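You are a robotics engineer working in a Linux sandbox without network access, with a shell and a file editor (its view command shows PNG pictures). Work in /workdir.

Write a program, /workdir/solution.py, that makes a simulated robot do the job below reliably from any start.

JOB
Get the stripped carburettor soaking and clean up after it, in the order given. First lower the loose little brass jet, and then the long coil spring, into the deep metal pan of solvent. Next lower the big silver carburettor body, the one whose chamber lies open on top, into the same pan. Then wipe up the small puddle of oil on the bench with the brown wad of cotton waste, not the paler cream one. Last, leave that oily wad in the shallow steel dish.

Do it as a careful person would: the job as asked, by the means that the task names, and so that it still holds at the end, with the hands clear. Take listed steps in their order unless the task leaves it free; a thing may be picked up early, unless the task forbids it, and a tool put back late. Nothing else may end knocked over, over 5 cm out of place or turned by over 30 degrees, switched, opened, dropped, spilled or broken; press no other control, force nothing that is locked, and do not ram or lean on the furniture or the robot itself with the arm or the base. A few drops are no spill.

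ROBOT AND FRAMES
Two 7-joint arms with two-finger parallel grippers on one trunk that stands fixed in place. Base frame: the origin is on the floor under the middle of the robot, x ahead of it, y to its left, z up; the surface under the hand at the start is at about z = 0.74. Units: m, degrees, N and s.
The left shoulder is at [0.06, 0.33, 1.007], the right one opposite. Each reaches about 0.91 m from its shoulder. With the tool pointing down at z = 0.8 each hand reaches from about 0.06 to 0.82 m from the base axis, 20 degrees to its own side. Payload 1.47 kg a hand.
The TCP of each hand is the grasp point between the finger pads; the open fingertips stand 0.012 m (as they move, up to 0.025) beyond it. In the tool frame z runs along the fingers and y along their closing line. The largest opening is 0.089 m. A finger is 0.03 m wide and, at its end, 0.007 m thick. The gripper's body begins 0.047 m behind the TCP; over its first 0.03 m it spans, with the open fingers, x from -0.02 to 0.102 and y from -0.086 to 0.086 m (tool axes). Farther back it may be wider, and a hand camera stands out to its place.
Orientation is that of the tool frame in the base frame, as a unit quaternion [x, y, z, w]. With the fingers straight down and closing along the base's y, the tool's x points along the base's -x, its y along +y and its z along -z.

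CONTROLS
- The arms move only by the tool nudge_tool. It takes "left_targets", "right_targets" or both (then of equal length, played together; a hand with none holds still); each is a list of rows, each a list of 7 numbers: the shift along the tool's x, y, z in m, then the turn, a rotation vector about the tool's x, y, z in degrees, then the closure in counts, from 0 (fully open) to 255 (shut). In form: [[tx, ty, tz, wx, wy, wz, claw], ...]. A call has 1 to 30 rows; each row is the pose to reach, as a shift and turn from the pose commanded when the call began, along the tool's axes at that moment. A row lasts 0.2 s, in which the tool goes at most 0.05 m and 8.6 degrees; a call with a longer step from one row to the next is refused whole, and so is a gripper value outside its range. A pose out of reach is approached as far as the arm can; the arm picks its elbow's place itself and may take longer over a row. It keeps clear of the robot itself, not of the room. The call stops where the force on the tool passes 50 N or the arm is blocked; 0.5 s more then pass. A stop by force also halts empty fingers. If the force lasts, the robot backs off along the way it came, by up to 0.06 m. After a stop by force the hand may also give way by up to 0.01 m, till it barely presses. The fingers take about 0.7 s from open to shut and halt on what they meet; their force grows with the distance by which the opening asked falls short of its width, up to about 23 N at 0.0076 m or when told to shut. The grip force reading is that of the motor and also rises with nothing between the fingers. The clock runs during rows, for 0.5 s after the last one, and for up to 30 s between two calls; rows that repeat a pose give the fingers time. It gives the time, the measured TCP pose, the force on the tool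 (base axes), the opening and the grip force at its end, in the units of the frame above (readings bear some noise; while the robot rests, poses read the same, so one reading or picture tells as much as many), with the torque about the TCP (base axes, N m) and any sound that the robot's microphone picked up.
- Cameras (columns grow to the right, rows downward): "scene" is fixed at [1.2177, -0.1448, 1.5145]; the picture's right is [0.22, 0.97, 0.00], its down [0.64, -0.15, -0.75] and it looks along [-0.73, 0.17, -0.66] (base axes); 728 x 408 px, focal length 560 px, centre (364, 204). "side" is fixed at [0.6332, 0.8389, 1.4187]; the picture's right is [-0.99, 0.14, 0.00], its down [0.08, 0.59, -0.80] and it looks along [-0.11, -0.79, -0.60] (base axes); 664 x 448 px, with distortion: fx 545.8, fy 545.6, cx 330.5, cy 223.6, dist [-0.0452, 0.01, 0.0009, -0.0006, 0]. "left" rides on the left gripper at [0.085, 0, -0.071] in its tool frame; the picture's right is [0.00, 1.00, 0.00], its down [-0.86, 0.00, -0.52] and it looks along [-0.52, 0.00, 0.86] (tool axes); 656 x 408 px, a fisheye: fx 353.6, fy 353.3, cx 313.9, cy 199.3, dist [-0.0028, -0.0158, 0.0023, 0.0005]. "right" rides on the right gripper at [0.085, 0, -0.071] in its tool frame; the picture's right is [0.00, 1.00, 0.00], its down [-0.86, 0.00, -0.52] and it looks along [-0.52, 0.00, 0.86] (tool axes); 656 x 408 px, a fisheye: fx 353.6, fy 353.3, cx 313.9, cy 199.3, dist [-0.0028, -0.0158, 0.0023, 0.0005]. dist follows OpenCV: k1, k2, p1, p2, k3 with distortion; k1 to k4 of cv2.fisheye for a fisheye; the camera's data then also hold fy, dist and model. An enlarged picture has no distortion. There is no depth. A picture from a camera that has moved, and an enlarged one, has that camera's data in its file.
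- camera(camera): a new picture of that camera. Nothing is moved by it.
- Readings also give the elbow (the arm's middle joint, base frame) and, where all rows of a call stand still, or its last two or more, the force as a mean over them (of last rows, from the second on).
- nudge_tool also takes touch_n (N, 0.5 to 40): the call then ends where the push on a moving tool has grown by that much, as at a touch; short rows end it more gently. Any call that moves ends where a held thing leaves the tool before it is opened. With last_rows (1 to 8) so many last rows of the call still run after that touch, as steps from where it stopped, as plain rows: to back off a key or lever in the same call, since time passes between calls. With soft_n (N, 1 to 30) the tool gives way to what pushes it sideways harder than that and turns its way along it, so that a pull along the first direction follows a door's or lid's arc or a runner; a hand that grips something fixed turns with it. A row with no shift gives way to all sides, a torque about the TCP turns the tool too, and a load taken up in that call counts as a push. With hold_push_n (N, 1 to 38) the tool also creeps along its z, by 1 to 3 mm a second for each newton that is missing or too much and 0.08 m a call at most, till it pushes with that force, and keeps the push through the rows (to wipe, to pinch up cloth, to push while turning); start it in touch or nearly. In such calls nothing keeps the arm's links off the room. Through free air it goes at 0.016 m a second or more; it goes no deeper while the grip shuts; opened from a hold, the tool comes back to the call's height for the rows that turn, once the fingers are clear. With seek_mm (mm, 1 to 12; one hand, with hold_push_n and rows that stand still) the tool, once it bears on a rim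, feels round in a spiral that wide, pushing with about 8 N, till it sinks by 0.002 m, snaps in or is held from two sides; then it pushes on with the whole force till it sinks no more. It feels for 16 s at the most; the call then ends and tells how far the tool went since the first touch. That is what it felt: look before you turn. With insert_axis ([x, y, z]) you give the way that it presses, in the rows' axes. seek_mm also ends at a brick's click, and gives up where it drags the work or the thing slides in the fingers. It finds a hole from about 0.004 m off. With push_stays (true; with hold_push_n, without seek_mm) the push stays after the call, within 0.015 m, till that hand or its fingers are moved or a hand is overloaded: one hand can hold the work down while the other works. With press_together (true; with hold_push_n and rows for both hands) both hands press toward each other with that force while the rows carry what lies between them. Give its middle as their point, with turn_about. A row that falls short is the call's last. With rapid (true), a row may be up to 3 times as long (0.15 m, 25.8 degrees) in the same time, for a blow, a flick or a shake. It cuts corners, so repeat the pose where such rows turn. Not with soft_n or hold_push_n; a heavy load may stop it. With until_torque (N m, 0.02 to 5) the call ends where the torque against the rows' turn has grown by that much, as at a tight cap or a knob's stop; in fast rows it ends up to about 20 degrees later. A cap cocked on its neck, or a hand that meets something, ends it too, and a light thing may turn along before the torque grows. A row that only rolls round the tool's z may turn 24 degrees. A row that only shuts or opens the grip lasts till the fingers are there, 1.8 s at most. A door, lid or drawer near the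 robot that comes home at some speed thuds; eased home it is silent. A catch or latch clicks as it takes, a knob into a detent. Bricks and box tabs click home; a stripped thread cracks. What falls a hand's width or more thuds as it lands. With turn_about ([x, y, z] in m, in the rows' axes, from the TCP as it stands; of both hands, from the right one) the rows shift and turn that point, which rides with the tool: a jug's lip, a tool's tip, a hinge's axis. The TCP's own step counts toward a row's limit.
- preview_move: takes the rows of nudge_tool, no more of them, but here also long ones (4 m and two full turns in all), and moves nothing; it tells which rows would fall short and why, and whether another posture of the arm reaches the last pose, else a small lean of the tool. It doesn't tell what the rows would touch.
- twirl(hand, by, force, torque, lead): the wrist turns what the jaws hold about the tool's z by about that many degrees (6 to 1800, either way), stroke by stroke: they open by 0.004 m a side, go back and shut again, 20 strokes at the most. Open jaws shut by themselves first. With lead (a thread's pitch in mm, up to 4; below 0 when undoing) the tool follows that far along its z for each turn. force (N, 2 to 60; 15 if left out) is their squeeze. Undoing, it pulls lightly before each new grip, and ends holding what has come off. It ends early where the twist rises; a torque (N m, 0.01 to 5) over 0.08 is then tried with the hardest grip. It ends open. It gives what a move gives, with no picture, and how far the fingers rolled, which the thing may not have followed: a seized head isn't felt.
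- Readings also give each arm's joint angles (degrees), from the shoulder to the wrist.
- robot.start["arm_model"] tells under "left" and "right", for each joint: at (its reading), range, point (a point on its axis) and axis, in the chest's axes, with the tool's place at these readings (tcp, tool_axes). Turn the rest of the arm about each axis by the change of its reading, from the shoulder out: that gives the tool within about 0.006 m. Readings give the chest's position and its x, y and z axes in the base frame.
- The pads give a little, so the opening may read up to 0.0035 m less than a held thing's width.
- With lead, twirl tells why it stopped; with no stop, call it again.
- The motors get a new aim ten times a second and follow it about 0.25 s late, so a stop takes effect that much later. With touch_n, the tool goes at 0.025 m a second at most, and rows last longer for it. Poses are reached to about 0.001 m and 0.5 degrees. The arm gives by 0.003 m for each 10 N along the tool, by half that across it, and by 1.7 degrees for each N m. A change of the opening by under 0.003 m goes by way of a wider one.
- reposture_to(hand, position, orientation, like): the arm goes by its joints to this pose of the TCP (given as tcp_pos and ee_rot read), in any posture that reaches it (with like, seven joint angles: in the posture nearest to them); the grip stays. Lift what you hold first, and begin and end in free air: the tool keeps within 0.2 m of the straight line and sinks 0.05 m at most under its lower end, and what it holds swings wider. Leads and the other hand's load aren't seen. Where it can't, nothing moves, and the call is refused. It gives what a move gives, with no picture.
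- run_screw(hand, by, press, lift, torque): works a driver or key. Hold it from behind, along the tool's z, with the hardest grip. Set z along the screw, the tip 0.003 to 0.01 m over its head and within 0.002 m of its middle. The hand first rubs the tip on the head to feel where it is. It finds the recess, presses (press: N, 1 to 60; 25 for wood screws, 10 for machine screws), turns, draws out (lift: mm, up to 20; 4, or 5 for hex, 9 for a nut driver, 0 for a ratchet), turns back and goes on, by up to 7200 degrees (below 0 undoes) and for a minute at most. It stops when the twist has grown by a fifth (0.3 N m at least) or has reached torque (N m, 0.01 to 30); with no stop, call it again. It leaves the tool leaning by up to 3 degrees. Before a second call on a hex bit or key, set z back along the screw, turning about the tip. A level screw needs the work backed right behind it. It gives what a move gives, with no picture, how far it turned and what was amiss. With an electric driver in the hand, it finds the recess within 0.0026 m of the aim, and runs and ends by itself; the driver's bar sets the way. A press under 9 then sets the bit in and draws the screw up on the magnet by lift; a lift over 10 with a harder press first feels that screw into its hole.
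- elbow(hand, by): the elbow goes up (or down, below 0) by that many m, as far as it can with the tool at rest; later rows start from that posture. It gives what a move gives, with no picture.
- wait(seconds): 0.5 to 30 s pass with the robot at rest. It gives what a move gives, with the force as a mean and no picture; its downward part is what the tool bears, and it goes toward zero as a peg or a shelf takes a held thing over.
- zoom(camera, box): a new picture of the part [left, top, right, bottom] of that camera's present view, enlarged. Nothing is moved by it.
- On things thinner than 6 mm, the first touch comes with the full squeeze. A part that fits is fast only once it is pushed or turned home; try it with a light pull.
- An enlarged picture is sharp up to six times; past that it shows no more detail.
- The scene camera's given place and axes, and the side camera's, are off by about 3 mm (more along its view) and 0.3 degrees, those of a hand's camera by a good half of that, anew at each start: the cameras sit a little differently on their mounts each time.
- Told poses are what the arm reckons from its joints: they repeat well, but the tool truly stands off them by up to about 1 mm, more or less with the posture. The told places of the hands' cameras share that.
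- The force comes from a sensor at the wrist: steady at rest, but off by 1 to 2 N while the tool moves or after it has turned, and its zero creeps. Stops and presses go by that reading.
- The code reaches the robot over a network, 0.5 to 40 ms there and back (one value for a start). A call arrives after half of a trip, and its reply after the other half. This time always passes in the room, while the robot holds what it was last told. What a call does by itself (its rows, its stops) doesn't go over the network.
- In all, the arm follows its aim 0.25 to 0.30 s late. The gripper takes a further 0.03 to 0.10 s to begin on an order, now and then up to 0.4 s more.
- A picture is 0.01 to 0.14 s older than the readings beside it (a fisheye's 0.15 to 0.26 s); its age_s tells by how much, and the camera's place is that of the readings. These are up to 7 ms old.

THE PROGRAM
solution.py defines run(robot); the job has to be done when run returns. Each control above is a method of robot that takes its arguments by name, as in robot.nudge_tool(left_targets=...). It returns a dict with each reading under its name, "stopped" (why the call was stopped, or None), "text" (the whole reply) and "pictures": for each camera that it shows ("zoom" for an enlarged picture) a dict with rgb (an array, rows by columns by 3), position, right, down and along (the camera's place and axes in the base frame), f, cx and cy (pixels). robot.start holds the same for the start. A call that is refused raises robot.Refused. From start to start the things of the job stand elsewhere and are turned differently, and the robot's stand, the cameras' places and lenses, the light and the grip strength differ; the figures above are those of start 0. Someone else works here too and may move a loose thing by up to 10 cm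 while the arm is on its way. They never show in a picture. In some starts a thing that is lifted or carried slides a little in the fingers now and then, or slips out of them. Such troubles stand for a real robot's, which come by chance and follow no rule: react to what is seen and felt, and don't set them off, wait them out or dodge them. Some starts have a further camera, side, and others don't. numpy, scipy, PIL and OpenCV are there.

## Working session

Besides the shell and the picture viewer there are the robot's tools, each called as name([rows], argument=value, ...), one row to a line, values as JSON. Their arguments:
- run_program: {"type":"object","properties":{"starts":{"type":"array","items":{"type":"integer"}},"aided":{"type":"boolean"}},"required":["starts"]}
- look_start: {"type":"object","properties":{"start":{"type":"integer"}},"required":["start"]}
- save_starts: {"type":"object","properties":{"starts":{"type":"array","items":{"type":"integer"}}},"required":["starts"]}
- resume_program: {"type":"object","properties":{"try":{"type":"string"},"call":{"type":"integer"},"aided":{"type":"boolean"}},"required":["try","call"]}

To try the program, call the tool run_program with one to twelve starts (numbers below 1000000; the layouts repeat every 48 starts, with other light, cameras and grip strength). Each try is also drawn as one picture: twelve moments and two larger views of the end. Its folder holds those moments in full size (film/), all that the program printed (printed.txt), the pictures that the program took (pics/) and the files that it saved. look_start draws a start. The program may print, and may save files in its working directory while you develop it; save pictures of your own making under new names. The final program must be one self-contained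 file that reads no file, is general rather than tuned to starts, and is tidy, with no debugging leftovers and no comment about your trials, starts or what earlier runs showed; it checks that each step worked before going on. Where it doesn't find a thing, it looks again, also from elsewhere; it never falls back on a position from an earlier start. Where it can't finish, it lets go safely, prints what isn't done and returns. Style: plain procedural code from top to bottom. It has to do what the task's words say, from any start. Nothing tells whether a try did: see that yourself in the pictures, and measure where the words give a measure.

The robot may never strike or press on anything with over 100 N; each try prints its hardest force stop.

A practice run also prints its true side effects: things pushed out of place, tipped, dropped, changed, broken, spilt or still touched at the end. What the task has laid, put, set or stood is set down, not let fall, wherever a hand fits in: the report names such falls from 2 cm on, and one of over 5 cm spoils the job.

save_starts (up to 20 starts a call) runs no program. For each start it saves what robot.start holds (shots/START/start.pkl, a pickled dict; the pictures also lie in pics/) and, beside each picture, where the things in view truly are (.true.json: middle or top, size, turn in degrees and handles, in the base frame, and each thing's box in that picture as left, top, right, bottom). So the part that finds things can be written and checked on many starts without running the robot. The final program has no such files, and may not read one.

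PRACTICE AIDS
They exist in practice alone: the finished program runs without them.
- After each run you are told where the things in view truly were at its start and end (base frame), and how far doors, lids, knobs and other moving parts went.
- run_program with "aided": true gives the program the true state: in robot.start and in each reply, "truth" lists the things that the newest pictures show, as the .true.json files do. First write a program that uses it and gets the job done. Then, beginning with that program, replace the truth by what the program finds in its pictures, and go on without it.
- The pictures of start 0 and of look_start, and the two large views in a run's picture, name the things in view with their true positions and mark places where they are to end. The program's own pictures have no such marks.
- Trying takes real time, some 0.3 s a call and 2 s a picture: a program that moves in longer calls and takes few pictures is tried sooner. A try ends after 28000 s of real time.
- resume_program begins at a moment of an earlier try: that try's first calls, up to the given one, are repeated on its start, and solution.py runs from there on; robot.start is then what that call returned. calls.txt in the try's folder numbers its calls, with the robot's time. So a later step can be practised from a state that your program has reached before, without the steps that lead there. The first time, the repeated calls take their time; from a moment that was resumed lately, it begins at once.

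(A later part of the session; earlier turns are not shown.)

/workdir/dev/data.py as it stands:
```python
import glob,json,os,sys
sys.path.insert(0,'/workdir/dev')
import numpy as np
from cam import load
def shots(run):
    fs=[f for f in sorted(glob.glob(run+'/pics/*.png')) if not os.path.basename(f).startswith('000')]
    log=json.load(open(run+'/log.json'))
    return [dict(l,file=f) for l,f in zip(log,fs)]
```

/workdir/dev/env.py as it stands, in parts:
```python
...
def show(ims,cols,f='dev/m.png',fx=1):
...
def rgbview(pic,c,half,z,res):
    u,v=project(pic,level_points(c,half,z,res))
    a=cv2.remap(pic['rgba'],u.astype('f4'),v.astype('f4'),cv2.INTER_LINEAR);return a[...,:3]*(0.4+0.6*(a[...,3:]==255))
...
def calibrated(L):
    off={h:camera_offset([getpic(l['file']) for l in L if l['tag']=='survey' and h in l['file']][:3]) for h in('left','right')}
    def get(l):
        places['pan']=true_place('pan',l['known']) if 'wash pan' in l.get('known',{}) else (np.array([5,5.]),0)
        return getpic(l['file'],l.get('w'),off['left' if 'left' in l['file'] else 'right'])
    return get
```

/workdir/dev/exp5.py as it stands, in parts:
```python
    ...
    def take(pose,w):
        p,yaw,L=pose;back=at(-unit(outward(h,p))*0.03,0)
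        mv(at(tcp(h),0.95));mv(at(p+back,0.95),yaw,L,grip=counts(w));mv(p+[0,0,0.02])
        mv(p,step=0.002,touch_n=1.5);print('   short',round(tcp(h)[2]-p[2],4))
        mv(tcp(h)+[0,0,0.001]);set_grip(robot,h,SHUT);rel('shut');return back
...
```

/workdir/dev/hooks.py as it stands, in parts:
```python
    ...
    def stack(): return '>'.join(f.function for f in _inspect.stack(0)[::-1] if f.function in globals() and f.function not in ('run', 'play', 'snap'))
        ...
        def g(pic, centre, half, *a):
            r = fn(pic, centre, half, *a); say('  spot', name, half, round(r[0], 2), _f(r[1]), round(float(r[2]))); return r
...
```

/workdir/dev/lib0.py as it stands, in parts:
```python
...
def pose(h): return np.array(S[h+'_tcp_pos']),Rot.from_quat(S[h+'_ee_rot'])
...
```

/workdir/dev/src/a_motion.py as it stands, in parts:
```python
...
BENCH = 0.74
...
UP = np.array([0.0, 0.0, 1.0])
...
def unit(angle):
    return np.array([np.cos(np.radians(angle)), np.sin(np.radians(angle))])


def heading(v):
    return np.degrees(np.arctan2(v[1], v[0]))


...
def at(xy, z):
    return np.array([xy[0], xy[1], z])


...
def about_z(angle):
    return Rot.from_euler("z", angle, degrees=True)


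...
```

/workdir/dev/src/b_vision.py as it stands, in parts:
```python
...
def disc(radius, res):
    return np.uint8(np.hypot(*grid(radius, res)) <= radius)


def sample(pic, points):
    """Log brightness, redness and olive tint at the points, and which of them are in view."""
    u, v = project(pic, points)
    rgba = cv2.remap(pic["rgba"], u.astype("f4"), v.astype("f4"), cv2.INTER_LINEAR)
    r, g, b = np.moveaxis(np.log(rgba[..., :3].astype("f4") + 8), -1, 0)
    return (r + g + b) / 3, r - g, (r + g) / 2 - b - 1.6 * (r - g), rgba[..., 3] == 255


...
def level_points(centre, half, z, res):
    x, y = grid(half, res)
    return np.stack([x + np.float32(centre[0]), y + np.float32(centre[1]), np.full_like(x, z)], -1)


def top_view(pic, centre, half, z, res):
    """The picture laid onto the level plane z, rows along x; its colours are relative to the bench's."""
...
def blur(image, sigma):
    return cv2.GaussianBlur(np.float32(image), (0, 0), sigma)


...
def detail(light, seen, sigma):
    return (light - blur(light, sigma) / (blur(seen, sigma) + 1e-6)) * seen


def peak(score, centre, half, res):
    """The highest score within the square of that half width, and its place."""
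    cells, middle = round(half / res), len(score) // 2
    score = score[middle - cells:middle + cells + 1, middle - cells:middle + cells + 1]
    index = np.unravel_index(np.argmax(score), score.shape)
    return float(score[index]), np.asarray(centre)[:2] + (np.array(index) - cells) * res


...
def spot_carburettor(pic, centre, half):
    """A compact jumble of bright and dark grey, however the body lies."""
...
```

```bash
cd /workdir; cat dev/st1.py; cat dev/data1.py | head -70; python3 -c "
import sys;sys.path.insert(0,'dev')
from data import *
L=shots('runs/013_start8');print([(l['tag'],l['file'][-14:]) for l in L]); print(L[-1]['known'].get('stripped carburettor'))"
```

```text
import sys,time;sys.path.insert(0,'dev')
from data import *;from cam import *
import cv2
def warp(pic,P):
    u,v=project(pic,P)
    return cv2.remap(pic['rgb'],(u-.5).astype('f4'),(v-.5).astype('f4'),cv2.INTER_LINEAR)
def height_map(pics,c,half=0.1,res=0.001):
    g=np.arange(-half,half+res/2,res);X,Y=np.meshgrid(c[0]+g,c[1]+g,indexing='ij')
    o=pics[0]['position'];zs=np.arange(0.736,0.86,0.003);costs=[]
    for z in zs:
        k=(o[2]-z)/(o[2]-0.79)
        P=np.stack([o[0]+(X-o[0])*k,o[1]+(Y-o[1])*k,np.full_like(X,z)],-1)
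        ims=[np.log(warp(p,P).astype('f4')+8) for p in pics]
        ims=[i-0.8*cv2.GaussianBlur(i,(0,0),3) for i in ims]
        d=np.sort([cv2.GaussianBlur(np.minimum(np.abs(i-ims[0]).mean(-1),0.15),(0,0),1.5) for i in ims[1:]],0)
        costs.append(d[:3].mean(0))
    C=np.array(costs,'f4');Z=zs[C.argmin(0)].astype('f4');Z=cv2.medianBlur(Z,5)
    return Z,warp(pics[0],np.stack([X,Y,np.full_like(X,0.79)],-1)),C
rows=[]
for s in (8,9,10,12,13):
    L=[l for l in shots(f'runs/013_start{s}') if l['tag']=='tumbled'];c=L[-1]['known']['stripped carburettor']['centre']
    t=time.time();Z,im,C=height_map([load(l['file']) for l in L],c);print(time.time()-t)
    col=cv2.applyColorMap(np.clip((Z-0.735)/0.115*255,0,255).astype('u1'),cv2.COLORMAP_TURBO)[...,::-1]
    rows.append(cv2.resize(np.vstack([im,col]),None,fx=1.9,fy=1.9,interpolation=cv2.INTER_NEAREST))
Image.fromarray(np.hstack(rows)).save('dev/m.png')
import json
def look_pose(hand,xy,height):
    yaw=easy_yaw(hand,xy);lean=unit(outward(hand,xy))*31
    return at(xy,height)-tool_rot(yaw,lean).apply([0.085,0,-0.071]),yaw,lean
def run(robot):
    st=note(robot.start);log=[]
    known={t['name']:t for t in st['truth']}
    def snap(tag,cam,box=None):
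        r=robot.camera(camera=cam) if box is None else robot.zoom(camera=cam,box=box)
        for t in r.get('truth',[]): known[t['name']]=t
        log.append(dict(tag=tag,truth=r.get('truth',[]),w=state.get(cam+'_grip_width'),known=dict(known)))
        json.dump(log,open('log.json','w'))
    def mv(h,*a,**k):
        r=move(robot,h,*a,**k)
        ex=[x+str(r[x]) for x in r if 'reach' in x]
        if ex or (r['stopped'] and 'touch_n' not in k): print('  !!',r['clock'],r['stopped'],ex,r[h+'_tcp_pos'])
        return r
    square_up(robot,'right',[0.35,-0.40,1.05]); square_up(robot,'left',[0.35,0.45,1.05])
    for h,pts in(('right',[(0.36,-0.22),(0.68,-0.2)]),('left',[(0.33,0.2),(0.55,0.22),(0.77,0.22)])):
        for p in pts:
            mv(h,*look_pose(h,p,1.15),rest=1);snap('survey',h)
        if h=='right':
            for name in('oily cotton waste','steel parts dish'):
                c=known[name]['centre'];mv(h,*look_pose(h,c[:2],1.02),rest=1);snap(name,h)
            c=np.array(known['main jet']['centre'])+[0.13,-0.02,0];mv(h,*look_pose(h,c[:2],1.02),rest=1);snap('puddle',h)
            mv(h,[0.3,-0.45,1.05],easy_yaw(h,[0.3,-0.45]),(0,0))
    h='left';name='stripped carburettor'
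    def cross(tag):
        c=np.array(known[name]['centre'])
        p,yaw,lean=look_pose(h,c[:2],1.02);a=outward(h,c)
        while stretch(h,p+at(unit(a)*0.03,0),tool_rot(yaw,lean))>0.635: p=p-at(unit(a)*0.01,0)
        for d in((0,0),(0.03,0),(0,0.04),(-0.04,0),(0,-0.04)):
            mv(h,p+at(unit(a)*d[0]+unit(a+90)*d[1],0),yaw,lean,rest=1);snap(tag,h)
            if d==(0,0): zoom_at(robot,h,c+[0,0,0.02],0.08);log.extend([dict(tag='skip'),dict(tag=tag+' zoom',known=dict(known))])
    cross('upright')
    t=known[name];c=np.array(t['centre']);cy=t['yaw'];c=at(c[:2]-0.0058*unit(cy),0)
    g=carb_grip(h,c,cy)
    if g is None: print('no grip');return
    _,way,lean=g
    L=unit(cy+way)*lean;yaw=easy_yaw(h,c,cy+way+180,360 if lean>10 else 180);R=tool_rot(yaw,L)
    s=np.interp(lean,[0,15,45],[0,0.003,0.0105])
    xy=c[:2]+unit(cy+way)*s+(unit(cy)*np.interp(lean,[0,45],[0,0.006]) if way in(0,180) else 0)
    def pos(z,w): return at(xy,z+0.015*np.sin(np.radians(lean)))-R.apply([0,0,tip_length(w)])
    hov=pos(0.87,0.072)-at(unit(outward(h,c))*0.03*(lean>0),0)
    mv(h,at(hov,0.92),yaw,L,grip=counts(0.072),rest=1);snap('carb hover',h)
    mv(h,pos(0.835,0.072),rest=1);snap('carb near',h)
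    mv(h,pos(0.82,0.072));mv(h,pos(0.803,0.072),step=0.002,touch_n=1.5)
    mv(h,tcp(h)+[0,0,0.001]-R.apply([0,0,0.0035]))
    set_grip(robot,h,SHUT)
    back=-unit(outward(h,c))*0.02*(lean>0)
    y0,l0=yaw_and_lean(h)
    mv(h,tcp(h)+at(back,0.075),y0,l0+unit(outward(h,c)+cy*7)*8,step=0.02)
    set_grip(robot,h,0);robot.wait(seconds=2)
    mv(h,at(tcp(h),0.97));snap('after',h);snap('after','scene')
    print(g,known[name])
    cross('tumbled')
def carb_grip(h,c,cy):
    best=None
    for way in (0,180,-90,90):
        for lean in range(0,56,5):
            if way==90 and lean>25: continue
            L=unit(cy+way)*lean
            if stretch(h,at(c,0.845)-tool_rot(0,L).apply([0,0,0.022]),tool_rot(0,L))<0.642:
                cost=lean+(3 if way in(0,180) else 0)
                if best is None or cost<best[0]: best=(cost,way,lean)
                break
    return best
[('survey', '/005_right.png'), ('survey', '/007_right.png'), ('oily cotton waste', '/010_right.png'), ('steel parts dish', '/012_right.png'), ('puddle', '/014_right.png'), ('survey', 's/018_left.png'), ('survey', 's/020_left.png'), ('survey', 's/023_left.png'), ('upright', 's/025_left.png'), ('skip', 's/026_left.png'), ('upright zoom', 's/027_zoom.png'), ('upright', 's/029_left.png'), ('upright', 's/031_left.png'), ('upright', 's/033_left.png'), ('upright', 's/036_left.png'), ('carb hover', 's/038_left.png'), ('carb near', 's/040_left.png'), ('after', 's/051_left.png'), ('after', '/052_scene.png'), ('tumbled', 's/054_left.png'), ('skip', 's/055_left.png'), ('tumbled zoom', 's/056_zoom.png'), ('tumbled', 's/058_left.png'), ('tumbled', 's/060_left.png'), ('tumbled', 's/063_left.png'), ('tumbled', 's/065_left.png')]
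{'name': 'stripped carburettor', 'centre': [0.449, 0.059, 0.788], 'size': [0.102, 0.088, 0.091], 'yaw': 107.0, 'tilt': 76, 'foot_top_z': [0.715, 0.862]}
```

```bash
cd /workdir; python3 dev/st1.py
```

```text
1.5159337520599365
1.1908988952636719
1.1476807594299316
1.2683334350585938
1.1642646789550781
```

View /workdir/dev/m.png

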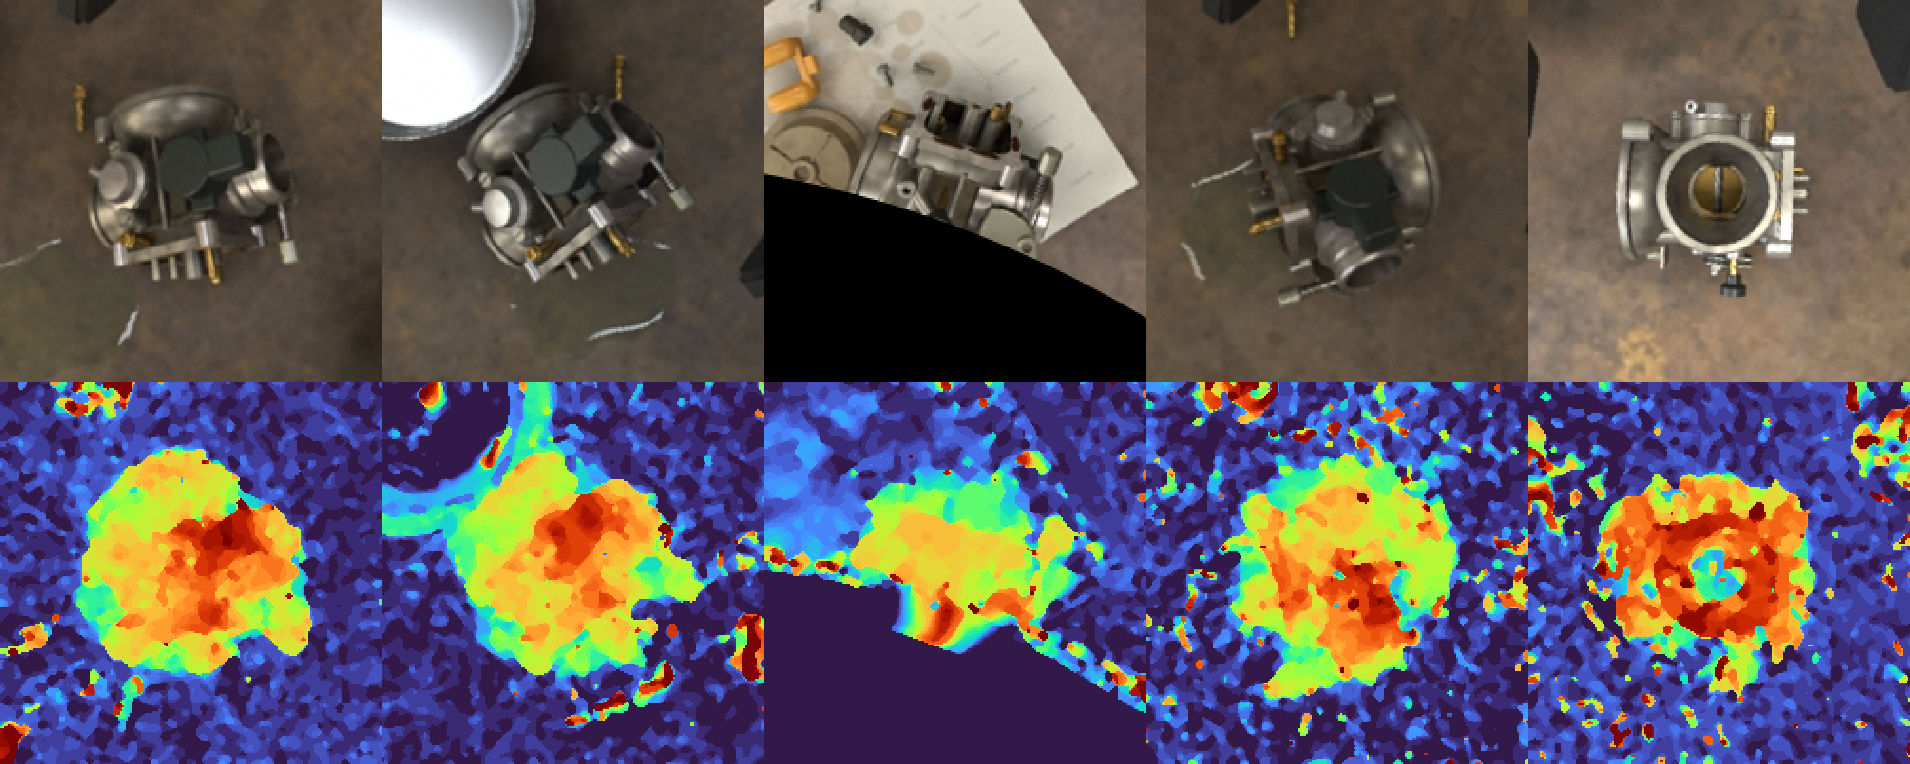

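```bash
cd /workdir; cat > dev/fit1.py <<'E'
METAL, BLACK, BRASS = range(3)
CARB_MIDDLE = np.array([0.006, -0.002, 0.043])

def carburettor_model(step):
    """Surface points of the upright body, step mm apart: their places, their colours and whether they may be squeezed."""
    x, y, z = np.mgrid[-46:60:step, -55:48:step, 0.5 - step:93:step]

    def between(value, low, high):
        return (value >= low) & (value <= high)

    def rod(along, low, high, u, v, radius):
        return between(along, low, high) & (np.hypot(u, v) <= radius)

    def box(*limits):
        return between(x, *limits[:2]) & between(y, *limits[2:4]) & between(z, *limits[4:])

    casting = (rod(z, 0, 21, x, y, np.interp(z, [4, 4.1, 13, 21], [34, 31, 28, 20])) | box(-15, 17, -20, 20, 20, 60)
               | box(-26, 26, -25, 25, 60, 72) | box(-28.6, 28.6, -27.4, 27.4, 72, 77) | rod(z, 67, 77, abs(x) - 26.2, abs(y) - 24.9, 4.8)
               | rod(x, -44.5, 55, y, z - 44, np.interp(x, [-41, -40, -18, 17], [25, 23, 20, 18.5])) | rod(y, 20, 41, x + 9, z - 39.5, 14.5 - 4.5 * (y > 34))
               | rod(z, 0, 12, x + 22, y - 26, 4.7) | rod(z, 0, 12, x - 24, y + 26, 4.7))
    casting &= ~(rod(z, 0, 15, x, y, 30 - z / 2) | box(-23.7, 23.7, -22.7, 22.7, 64, 78) | rod(x, -45, 56, y, z - 44, np.interp(x, [-44, -18], [21.5, 13])))
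    fittings = (rod(z, 60, 85, x, y, 5.3) | rod(z, 60, 83, x + 20, abs(y) - 8, 1.5) | box(14, 39, -42, -22, 12, 14) | rod(z, 0, 14, x - 33, y + 37, 2)
                | box(22, 48, -44, -38, 36, 55) | rod(z, 55, 87, x - 43, y + 25.5, 2.5 + 2.7 * (z > 76)))
    sensor = rod(y, 20, 40, x - 30, z - 43, 13.3) | box(40, 57, 25, 39, 36, 51) | box(24, 36, 21, 26, 23, 62)
    knobs = rod(y, -53, -43, x - 0.5, z - 53, 6.8) | rod(y, -37, -20, x - 28, z - 43, 8)
    brass = (rod(z, 60, 90, x - 13, y, 3) | rod(z, 60, 89, x - 19, y - 13, 1.8) | rod(y, 26, 45, x + 4, z - 68, 3.3)
             | rod(x, -41, -26, abs(y) - 8.5, z - 67, 2.3) | rod(y, -43, -20, x - 0.5, z - 53, 1.8) | rod(x, 27, 27 + step, y, z - 44, 13))
    solid = casting | fittings | sensor | knobs | brass
    skin = solid & ~ndimage.binary_erosion(solid)
    colour = np.select([brass, sensor | knobs], [BRASS, BLACK], METAL)
    return np.float32(np.stack([x, y, z], -1)[skin] / 1000 - CARB_MIDDLE), colour[skin], (casting | sensor)[skin]


def relief(pics, centre, half, res, level):
    """Height over the bench, blackness and brassiness of what the first picture shows, laid onto that level plane."""
    eye, plane = np.float32(pics[0]["position"]), level_points(centre, half, level, res)
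    heights, costs = np.arange(0, 0.12, 0.003), []
    for height in heights:
        views = [sample(pic, eye + (plane - eye) * np.float32((eye[2] - BENCH - height) / (eye[2] - level))) for pic in pics]
        fine = [detail(light, seen, 3) for light, _, _, seen in views]
        misfits = [blur(np.where(view[3], np.minimum(abs(other - fine[0]), 0.15), 0.15), 1.5) for other, view in zip(fine[1:], views[1:])]
        costs.append(np.sort(misfits, 0)[:3].mean(0) + 0.01 * height / 0.12*PRI)
    height = cv2.medianBlur(np.float32(heights[np.argmin(costs, 0)]), 5)
    light, red, olive, seen = top_view(pics[0], centre, half, level, res)
    return height, light, red, olive, seen
PRI=0.5
E
cat > dev/t.py <<'E'
exec(open('dev/env.py').read())
from scipy import ndimage
exec(open('dev/fit1.py').read())
for st in (1,1.5,2,3): print(st,len(carburettor_model(st)[0]))
ims=[]
for s in (8,9,11,12,13):
    A=shots(f'runs/013_start{s}');get=calibrated(A)
    L=[l for l in A if l['tag']=='tumbled'];c=L[-1]['known']['stripped carburettor']['centre']
    pics=[get(dict(l,w=0.0888)) for l in L];t=time.time();print(s,L[-1]['known']['stripped carburettor'],[round(spot_carburettor(p,c,0.1)[0],2) for p in pics])
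    h,light,red,olive,seen=relief(pics,c[:2],0.09,0.001,0.80);print(time.time()-t)
    ims+=[rgbview(pics[0],c,0.09,0.8,0.001),cv2.applyColorMap(np.clip(h/0.11*255,0,255).astype('u1'),cv2.COLORMAP_TURBO)[...,::-1],128+light*100,128+red*500,128+olive*400]
show(ims,5,fx=1.3)
E
python3 dev/t.py
```

```text
1 50865
1.5 21404
2 11575
3 4324
8 {'name': 'stripped carburettor', 'centre': [0.449, 0.059, 0.788], 'size': [0.102, 0.088, 0.091], 'yaw': 107.0, 'tilt': 76, 'foot_top_z': [0.715, 0.862]} [1.53, 1.45, 1.41, 1.62, 1.61]
0.8456714153289795
9 {'name': 'stripped carburettor', 'centre': [0.412, -0.093, 0.788], 'size': [0.102, 0.088, 0.091], 'yaw': 133.0, 'tilt': 76, 'foot_top_z': [0.715, 0.862]} [1.77, 1.74, 1.63, 1.67, 1.64]
0.8580172061920166Traceback (most recent call last):
  File "/workdir/dev/t.py", line 8, in <module>
    L=[l for l in A if l['tag']=='tumbled'];c=L[-1]['known']['stripped carburettor']['centre']
                                              ~^^^^
IndexError: list index out of range
```

View /workdir/dev/m.png

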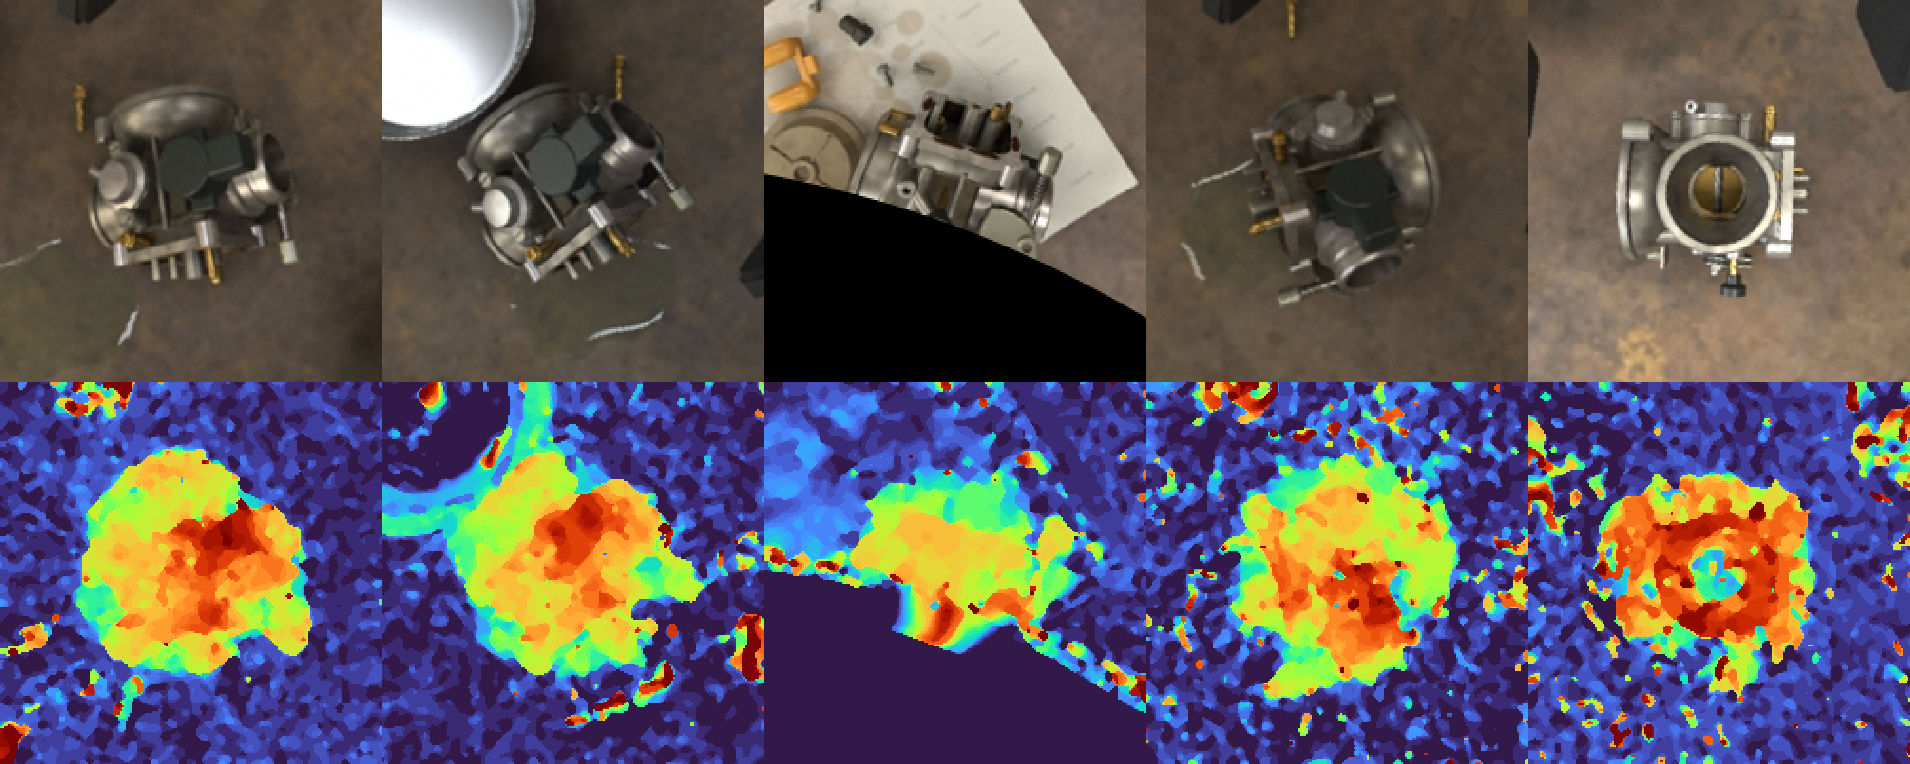

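```bash
cd /workdir; python3 - <<'E'
s=open('dev/fit1.py').read()
s=s[:s.index('    light, red, olive, seen = top_view(pics[0]')]+'''    light, red, olive, seen = top_view(pics[0], centre, half, level, res)
    black = np.clip((-red - 0.15) / 0.1, 0, 1) * np.clip((0.1 - light) / 0.3, 0, 1)
    brass = np.clip((olive - 0.1) / 0.15, 0, 1) * (red > -0.1)
    return np.dstack([height / 0.03, black, brass]).astype("f4"), seen
PRI=0.5


def resting(points, rot, xy):
    """The pose in which the model, turned so, rests on the bench."""
    return at(xy, BENCH - (points @ rot.as_matrix()[2]).min()), rot


def rendered(model, pose, eye, centre, half, res, level):
    """The relief that the model would give in this pose."""
    points = model[0] @ np.float32(pose[1].as_matrix().T) + np.float32(pose[0])
    spread = (eye[2] - level) / (eye[2] - points[:, 2:])
    size = 2 * round(half / res) + 1
    cells = np.clip(((points[:, :2] - eye[:2]) * spread + eye[:2] - centre) / res + size / 2, 0, size - 1).astype(int)
    top = np.zeros(size * size, int)
    np.maximum.at(top, cells @ [size, 1], ((points[:, 2] - BENCH) * 1e4).astype(int) * 3 + model[1])
    top = top.reshape(size, size)
    return np.dstack([top / 900, top % 3 == BLACK, top % 3 == BRASS]).astype("f4")


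def fit_carburettor(pics, centre):
    eye, level = pics[0]["position"], 0.80
    seen_relief, seen = relief(pics, centre, 0.09, 0.001, level)
    rough, fine = carburettor_model(2.5), carburettor_model(1.5)
    small = cv2.GaussianBlur(seen_relief, (0, 0), 1.5)[::3, ::3]
    guesses = []
    for up in Rot.random(150, random_state=0).apply(UP) if 0 else fib(160):
        lying = Rot.align_vectors([UP], [up])[0]
        for yaw in range(0, 360, 15):
            pos, rot = resting(rough[0], about_z(yaw) * lying, centre)
            view = rendered(rough, (pos, rot), eye, centre, 0.069, 0.003, level)
            misfit = cv2.matchTemplate(small, view, cv2.TM_SQDIFF) - cv2.boxFilter((small**2).sum(2), -1, view.shape[:2], normalize=False)[23:-23,23:-23]
            score, xy = peak(-misfit, centre, 0.021, 0.003)
            guesses.append((score, xy, rot))
    guesses.sort(key=lambda g: -g[0])
    small, weight = cv2.GaussianBlur(seen_relief, (0, 0), 0.8)[::2, ::2], seen[::2, ::2]

    def misfit(xy, rot):
        view = rendered(fine, resting(fine[0], rot, xy), eye, centre, 0.09, 0.002, level)
        return (np.sqrt((view - small) ** 2 + 0.02).sum(2) * weight).sum()
    fits = []
    for _, xy, rot in guesses[:NG]:
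        best = misfit(xy, rot), xy, rot
        for size in (1, 1, 0.5, 0.5, 0.25):
            for step in np.vstack([np.eye(5), -np.eye(5)]) * size:
                xy, rot = best[1] + step[:2] * 0.003, Rot.from_rotvec(step[2:] * 7, degrees=True) * best[2]
                best = min(best, (misfit(xy, rot), xy, rot), key=lambda fit: fit[0])
        fits.append(best)
    fits.sort(key=lambda f: f[0])
    return fits, small, rendered(fine, resting(fine[0], fits[0][2], fits[0][1]), eye, centre, 0.09, 0.002, level)
NG=20
def fib(n):
    z = np.linspace(-1, 1, n); a = np.arange(n) * 137.5
    return np.stack([*(unit(a) * np.sqrt(1 - z * z)), z], -1)
'''
open('dev/fit1.py','w').write(s)
E
cat > dev/t.py <<'E'
exec(open('dev/env.py').read())
from scipy import ndimage
exec(open('dev/fit1.py').read())
cv2.setNumThreads(1)
ims=[]
col=lambda h:cv2.resize(cv2.applyColorMap(np.clip(h*0.03/0.11*255,0,255).astype('u1'),cv2.COLORMAP_TURBO)[...,::-1],(181,181))
cl=lambda r:cv2.resize(np.dstack([r[...,2]*255,(r[...,0]>0.5)*60,r[...,1]*255]),(181,181))
P=carburettor_model(1.5)[0]
for s,tag in ((8,'tumbled'),(9,'tumbled'),(12,'tumbled'),(13,'tumbled'),(8,'upright')):
    A=shots(f'runs/013_start{s}');get=calibrated(A)
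    L=[l for l in A if l['tag']==tag];K=L[-1]['known'];T=K['stripped carburettor'];c=np.array(T['centre'][:2])
    pics=[get(dict(l,w=0.0888)) for l in L];t=time.time();b=spot_carburettor(pics[0],c,0.1);cen=b[1]
    fits,seen,view=fit_carburettor(pics,cen);pos,rot=resting(P,fits[0][2],fits[0][1])
    print(s,T['centre'],T['yaw'],T['tilt'],'blob',round(b[0],2),(cen-c).round(3),f'{time.time()-t:.0f}s')
    print('   fit',(pos+rot.apply([0,0,0.0025])-T['centre']).round(4),round(heading(rot.apply([1,0,0]))),round(np.degrees(np.arccos(rot.apply(UP)[2]))),rot.inv().apply(UP).round(2),[(int(f[0]),int(np.degrees((f[2].inv()*rot).magnitude()))) for f in fits[:20:2]])
    ims+=[rgbview(pics[0],cen,0.09,0.8,0.001),col(seen[...,0]),col(view[...,0]),cl(seen),cl(view)]
show(ims,5,fx=1.2)
E
python3 dev/t.py
```

```text
8 [0.449, 0.059, 0.788] 107.0 76 blob 1.53 [ 0.    -0.008] 35s
   fit [ 0.0038 -0.0001  0.0006] 111 69 [0.46 0.81 0.35] [(5994, 0), (6066, 176), (6077, 179), (6102, 177), (6120, 176), (6129, 166), (6168, 178), (6194, 160), (6213, 161), (6246, 136)]
9 [0.412, -0.093, 0.788] 133.0 76 blob 1.77 [-0.012 -0.008] 34s
   fit [-0.001   0.0023 -0.0021] 132 74 [0.49 0.83 0.27] [(6138, 0), (6151, 2), (6276, 171), (6281, 171), (6289, 173), (6320, 175), (6325, 175), (6334, 175), (6446, 155), (6493, 142)]
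12 [0.509, 0.017, 0.788] 25.0 76 blob 1.35 [0.006 0.004] 33s
   fit [ 0.0022 -0.0035 -0.0012] 27 73 [0.52 0.81 0.29] [(5640, 0), (5654, 1), (5655, 2), (5897, 169), (5909, 173), (5993, 175), (6001, 173), (6017, 157), (6070, 74), (6130, 151)]
13 [0.713, 0.423, 0.79] -173.0 90 blob 1.7 [-0.002 -0.01 ] 33s
   fit [-0.0017 -0.0053  0.0011] 61 164 [-0.15  0.23 -0.96] [(6195, 0), (6208, 8), (6217, 9), (6245, 80), (6268, 145), (6291, 76), (6304, 174), (6324, 137), (6364, 171), (6386, 144)]
8 [0.716, 0.165, 0.785] 83.0 0 blob 1.42 [0.008 0.006] 33s
   fit [ 0.0053 -0.0015  0.006 ] 83 11 [ 0.03 -0.18  0.98] [(5929, 0), (6086, 177), (6093, 149), (6097, 149), (6114, 139), (6129, 174), (6139, 51), (6173, 46), (6195, 167), (6233, 170)]
```

View /workdir/dev/m.png

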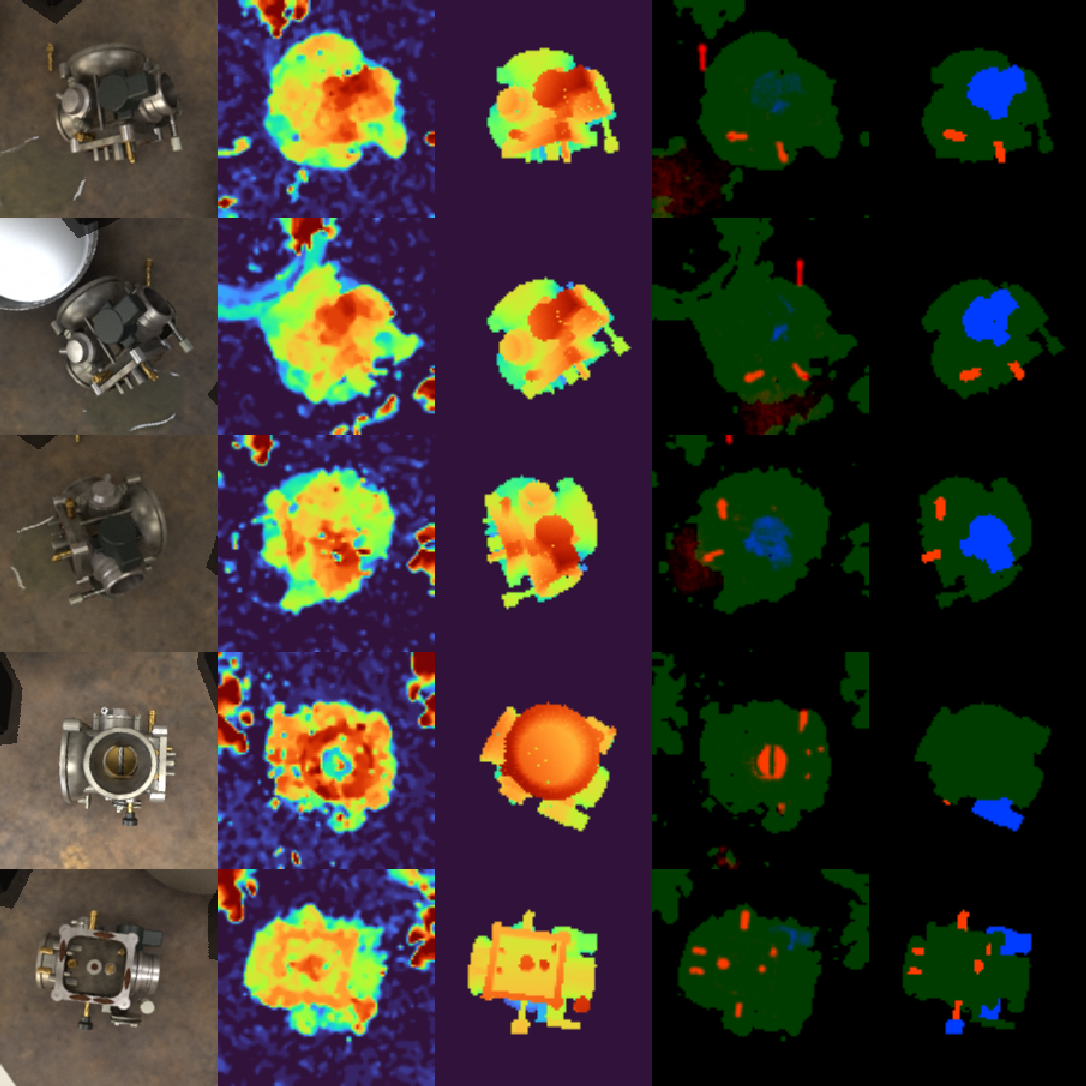

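```bash
cd /workdir; cat > dev/t2.py <<'E'
exec(open('dev/env.py').read())
from scipy import ndimage
from scipy.spatial import ConvexHull
exec(open('dev/fit1.py').read())
P=carburettor_model(1.5)[0];H=P[ConvexHull(P).vertices]
ups=fib(3000);h=-(ups@H.T).min(1)
near=ups@ups.T>np.cos(np.radians(8))
cur=np.arange(len(ups))
for _ in range(50): cur=np.where(near,h[None],9).argmin(1)[cur]
for k,n in sorted(zip(*np.unique(cur,return_counts=True)),key=lambda a:-a[1]): print(ups[k].round(2),round(np.degrees(np.arccos(ups[k][2]))),round(h[k],4),n/30)
E
python3 dev/t2.py; grep -h "tilt" runs/0{08,09,10,11,12,13,14,15,16,17,18,19}*/printed.txt | grep -o "z 0\.7[89][0-9]* tilt [0-9]*" | sort | uniq -c | sort -rn | head -30
```

```text
[-0.04 -0.99  0.14] 82 0.044 18.166666666666668
[ 0.15  0.16 -0.98] 167 0.044 16.866666666666667
[-0.  0.  1.] 0 0.0425 12.166666666666666
[0.48 0.84 0.26] 75 0.0455 10.2
[0.16 0.92 0.37] 69 0.0461 9.333333333333334
[-1.    0.04 -0.03] 92 0.0493 8.766666666666667
[-0.78 -0.03  0.62] 52 0.0487 5.5
[ 1.   -0.   -0.04] 92 0.0515 5.033333333333333
[ 0.11  0.61 -0.79] 142 0.047 4.766666666666667
[-0.54 -0.35 -0.76] 140 0.049 4.733333333333333
[-0.89  0.2   0.4 ] 66 0.0506 2.033333333333333
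[0.84 0.   0.54] 58 0.0553 0.9
[ 0.84 -0.27  0.47] 62 0.0558 0.6333333333333333
[ 0.8  -0.42  0.42] 65 0.0558 0.5666666666666667
[-0.23 -0.87 -0.43] 115 0.0498 0.3333333333333333
     10 z 0.786 tilt 0
      5 z 0.79 tilt 0
      3 z 0.794 tilt 0
      3 z 0.793 tilt 0
      3 z 0.785 tilt 0
      2 z 0.799 tilt 0
      2 z 0.798 tilt 0
      1 z 0.799 tilt 1
      1 z 0.798 tilt 1
      1 z 0.797 tilt 3
      1 z 0.796 tilt 1
      1 z 0.795 tilt 1
      1 z 0.793 tilt 81
      1 z 0.792 tilt 1
      1 z 0.791 tilt 2
      1 z 0.791 tilt 0
      1 z 0.79 tilt 91
      1 z 0.787 tilt 137
```

```bash
cd /workdir; python3 - <<'E'
s=open('dev/fit1.py').read()
s=s[:s.index('def relief')]+'''def fib(n):
    z = np.linspace(-1, 1, n); a = np.arange(n) * 137.5
    return np.stack([*(unit(a) * np.sqrt(1 - z * z)), z], -1)

def ways_to_lie(points):
    """Turns in which the model lies lower than in any turn near by."""
    ups = fib(2000)
    height = -(ups @ points[ConvexHull(points).vertices].T).min(1)
    lowest = np.where(ups @ ups.T > 0.99, height, np.inf).min(1)
    return [Rot.align_vectors([UP], [up])[0] for up in ups[height == lowest]]

LEVEL, HALF, RES, RISE = 0.80, 0.09, 0.001, 0.003

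def evidence(pics, centre):
    """For each cell of the first picture, how badly each height fits the other pictures, and each colour its own."""
    eye, plane = np.float32(pics[0]["position"]), level_points(centre, HALF, LEVEL, RES)
    costs = []
    for z in np.arange(BENCH, BENCH + 0.14, RISE):
        views = [sample(pic, eye + (plane - eye) * np.float32((eye[2] - z) / (eye[2] - LEVEL))) for pic in pics]
        fine = [detail(light, seen, HP) for light, _, _, seen in views]
        misfits = [np.where(view[3], np.minimum(abs(other - fine[0]), TR), TR) for other, view in zip(fine[1:], views[1:])]
        costs.append(blur(np.sort(misfits, 0)[:3].mean(0), 0.7))
    costs = np.array(costs)
    spread = blur(costs.std(0), 1) + EPS
    light, red, olive, seen = top_view(pics[0], centre, HALF, LEVEL, RES)
    seen = cv2.erode(np.uint8(seen), disc(0.006, RES))
    black = np.clip((-red - 0.08) / 0.12, 0, 1) * np.clip((0.1 - light) / 0.3, 0, 1)
    brass = np.clip((olive - 0.12) / 0.15, 0, 1) * (red > -0.1)
    grey = np.clip((-red - 0.02) / 0.05, -1, 1)
    colours = np.array([-WG * grey, -WK * (black - 0.3), -WB * (blur(brass, 1) - 0.1), 0 * grey])
    return (costs - costs.mean(0)) / spread * seen, colours * seen
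HP, TR, EPS, WG, WK, WB = 5, 0.2, 0.01, 0.3, 2, 4

def resting(points, rot, xy):
    """The pose in which the model, turned so, rests on the bench."""
    return at(xy, BENCH - (points @ np.float32(rot.as_matrix()[2])).min()), rot


def rendered(model, pose, eye, centre, res):
    points = model[0] @ np.float32(pose[1].as_matrix().T) + np.float32(pose[0])
    spread = (eye[2] - LEVEL) / (eye[2] - points[:, 2:])
    size = 2 * round(HALF / res) + 1
    cells = np.clip(((points[:, :2] - eye[:2]) * spread + eye[:2] - centre) / res + size / 2, 0, size - 1).astype(int)
    top = np.full(size * size, 3)
    np.maximum.at(top, cells @ [size, 1], ((points[:, 2] - BENCH) / RISE + 0.5).astype(int) * 4 + model[1])
    return top


def fit_carburettor(pics, centre):
    eye = np.float32(pics[0]["position"])
    heights, colours = evidence(pics, centre)
    volume = (heights[:, None] + colours).reshape(-1, *colours.shape[1:])
    volume -= volume[3].copy()
    rough, fine = carburettor_model(2.5), carburettor_model(1.5)
    small = ndimage.gaussian_filter(volume, (0, 1.5, 1.5))[:, ::3, ::3]
    size = small.shape[1]
    steps = np.arange(-7, 8); shifts = (steps[:, None] * size + steps)
    guesses = []
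    for lying in ways_to_lie(fine[0]):
        for yaw in range(0, 360, 10):
            pose = resting(rough[0], about_z(yaw) * lying, centre)
            top = rendered(rough, pose, eye, centre, 0.003)
            cells = np.flatnonzero(top > 3)
            misfit = small.take((top[cells] * size * size + cells) + shifts[..., None], mode="clip").sum(-1)
            guesses.append((*peak(-misfit, centre, 0.021, 0.003), pose[1]))
    guesses.sort(key=lambda g: -g[0])
    small = ndimage.gaussian_filter(volume, (0, 0.7, 0.7))[:, ::2, ::2].reshape(len(volume), -1)

    def misfit(xy, rot):
        return small[rendered(fine, resting(fine[0], rot, xy), eye, centre, 0.002), np.arange(small.shape[1])].sum()
    fits = []
    for _, xy, rot in guesses[:NG]:
        best = misfit(xy, rot), xy, rot
        for size in (1, 0.5, 0.5, 0.25):
            for step in np.vstack([np.eye(5), -np.eye(5)]) * size:
                xy, rot = best[1] + step[:2] * 0.003, Rot.from_rotvec(step[2:] * 6, degrees=True) * best[2]
                best = min(best, (misfit(xy, rot), xy, rot), key=lambda fit: fit[0])
        fits.append(best)
    fits.sort(key=lambda f: f[0])
    return fits, (ndimage.gaussian_filter(heights,(0,1.5,1.5)).argmin(0)*RISE, colours), rendered(fine, resting(fine[0], fits[0][2], fits[0][1]), eye, centre, 0.002).reshape(91,91)
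NG=16
'''
open('dev/fit1.py','w').write(s)
E
cat > dev/t.py <<'E'
exec(open('dev/env.py').read())
from scipy import ndimage
from scipy.spatial import ConvexHull
exec(open('dev/fit1.py').read())
exec(sys.argv[1] if len(sys.argv)>1 else '')
cv2.setNumThreads(1)
ims=[]
col=lambda h:cv2.resize(cv2.applyColorMap(np.clip(h/0.11*255,0,255).astype('u1'),cv2.COLORMAP_TURBO)[...,::-1],(181,181))
P=carburettor_model(1.5)[0]
for s,tag in ((8,'tumbled'),(9,'tumbled'),(12,'tumbled'),(13,'tumbled'),(8,'upright'),(12,'upright')):
    A=shots(f'runs/013_start{s}');get=calibrated(A)
    L=[l for l in A if l['tag']==tag];K=L[-1]['known'];T=K['stripped carburettor'];c=np.array(T['centre'][:2])
    pics=[get(dict(l,w=0.0888)) for l in L];t=time.time();b=spot_carburettor(pics[0],c,0.1);cen=b[1]
    fits,(h,C),view=fit_carburettor(pics,cen);pos,rot=resting(P,fits[0][2],fits[0][1])
    other=next((int(f[0]) for f in fits if np.degrees((f[2].inv()*rot).magnitude())>25),None)
    print(s,T['yaw'],T['tilt'],f'{time.time()-t:.0f}s','fit',((pos+rot.apply([0,0,0.0025])-T['centre'])*1000).round(1),round(heading(rot.apply([1,0,0]))),round(np.degrees(np.arccos(rot.apply(UP)[2]))),rot.inv().apply(UP).round(2),int(fits[0][0]),other)
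    ims+=[rgbview(pics[0],cen,0.09,0.8,0.001),col(h),col(view//4*RISE),128-C[0]*300,np.dstack([-C[2]*70,0*h,-C[1]*200])]
show(ims,5,fx=1.0)
E
python3 dev/t.py
```

```text
8 107.0 76 4s fit [ 5.3 -1.5  0.7] 112 68 [0.41 0.83 0.37] -2812 -2001
9 133.0 76 4s fit [-1.   2.3 -2. ] 133 75 [0.52 0.81 0.27] -2701 -2011
12 25.0 76 4s fit [ 2.2 -2.8 -1.2] 28 74 [0.54 0.8  0.27] -2772 -1941
13 -173.0 90 3s fit [ 1.1  2.2 -0.7] 147 89 [-1.    0.04  0.03] -2035 -1641
8 83.0 0 4s fit [-0.1 -1.4  2.7] 82 3 [-0.03  0.05  1.  ] -2477 -1847
12 -117.0 0 4s fit [-2.2  1.   0. ] -118 0 [0. 0. 1.] -2362 -1662
```

View /workdir/dev/m.png

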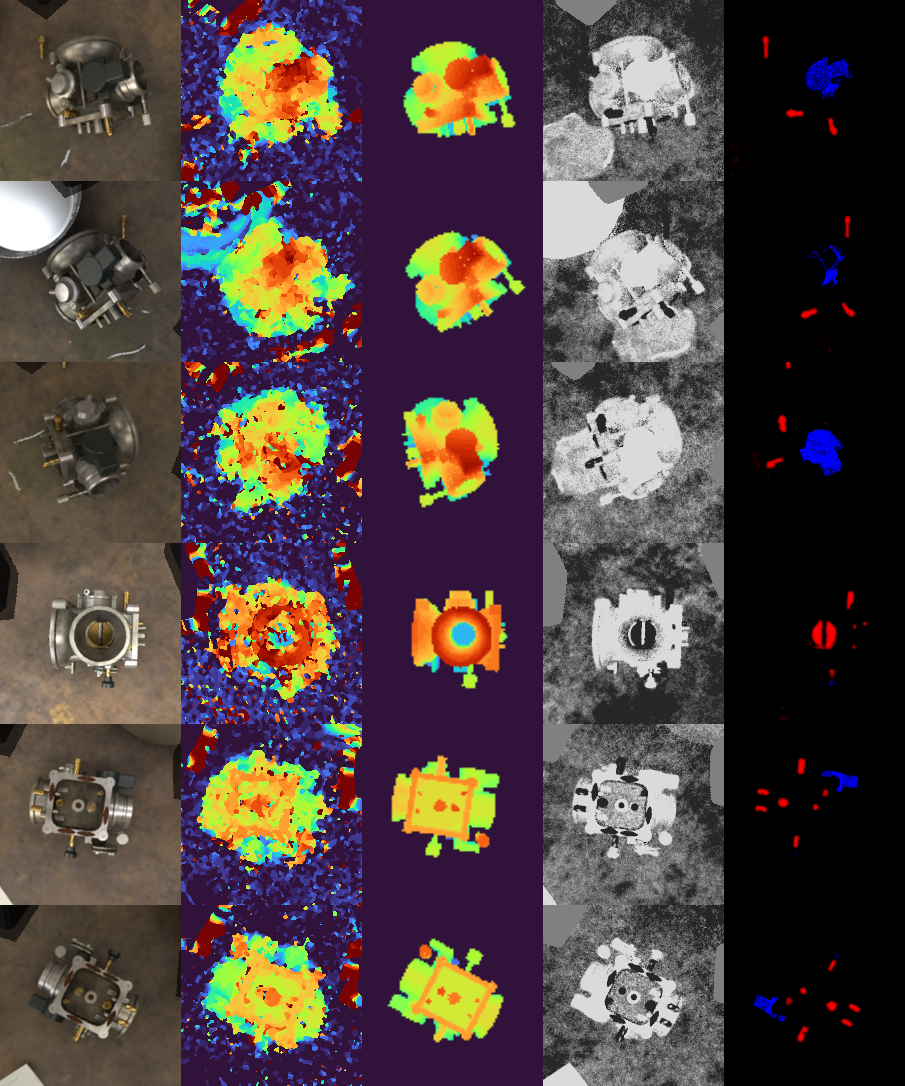

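```bash
cd /workdir; (python3 dev/t.py "WG=0.7"; python3 dev/t.py "WG=0.7;WB=8") > /tmp/a & python3 dev/t.py "WG=1.2;WB=6"; python3 dev/t.py "WG=0.7;HP=3;TR=0.1"; wait; cat /tmp/a
```

```text
8 107.0 76 5s fit [ 3.8 -0.8 -0.2] 110 71 [0.45 0.83 0.33] -3580 -2931
9 133.0 76 4s fit [-1.   2.3 -2. ] 133 75 [0.52 0.81 0.27] -3523 -3033
12 25.0 76 4s fit [ 2.2 -4.3 -0. ] 30 71 [0.52 0.79 0.32] -3828 -3157
13 -173.0 90 4s fit [ 0.3  1.5 -0.7] 148 89 [-1.    0.04  0.03] -3082 -2439
8 83.0 0 4s fit [ 1.2 -2.8  2.1] 83 4 [-0.08 -0.01  1.  ] -3271 -2438
12 -117.0 0 4s fit [-2.2  1.   0. ] -118 0 [0. 0. 1.] -3023 -2098
8 107.0 76 5s fit [ 1.6  1.3 -0.4] 109 74 [0.56 0.78 0.27] -2360 -1789
9 133.0 76 4s fit [-1.   2.3 -2. ] 133 75 [0.52 0.81 0.27] -2317 -1891
12 25.0 76 4s fit [ 2.2 -4.3 -0.8] 27 73 [0.53 0.8  0.3 ] -2520 -1882
13 -173.0 90 4s fit [ 0.3  1.5 -0.7] 148 89 [-1.    0.04  0.03] -1901 -1500
8 83.0 0 4s fit [ 2.6 -2.1  2.3] 83 4 [-0.05 -0.06  1.  ] -2133 -1453
12 -117.0 0 4s fit [-2.2  0.9  0.7] -117 1 [-0.02 -0.01  1.  ] -1963 -1356
8 107.0 76 5s fit [ 5.3 -0.9  0.2] 110 69 [0.42 0.84 0.36] -3122 -2408
9 133.0 76 4s fit [-1.   2.3 -2. ] 133 75 [0.52 0.81 0.27] -3038 -2456
12 25.0 76 4s fit [ 2.2 -2.8 -1.2] 28 74 [0.54 0.8  0.27] -3211 -2358
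13 -173.0 90 4s fit [ 1.   3.  -0.7] 149 89 [-1.    0.04  0.03] -2422 -1940
8 83.0 0 4s fit [-0.1 -2.1  2.9] 82 4 [-0.05  0.04  1.  ] -2789 -2099
12 -117.0 0 4s fit [-2.2  1.   0. ] -118 0 [0. 0. 1.] -2614 -1862
8 107.0 76 5s fit [ 4.6 -0.1  0.2] 110 70 [0.46 0.82 0.34] -3275 -2411
9 133.0 76 4s fit [-1.   2.3 -2. ] 133 75 [0.52 0.81 0.27] -3165 -2459
12 25.0 76 4s fit [ 2.2 -4.3 -0. ] 30 71 [0.52 0.79 0.32] -3350 -2348
13 -173.0 90 4s fit [ 1.   1.5 -0.7] 149 89 [-1.    0.04  0.03] -2750 -2164
8 83.0 0 4s fit [ 2.6 -2.1  2.3] 83 4 [-0.05 -0.06  1.  ] -3011 -2099
12 -117.0 0 5s fit [-2.2  1.   0. ] -118 0 [0. 0. 1.] -2804 -1882
```

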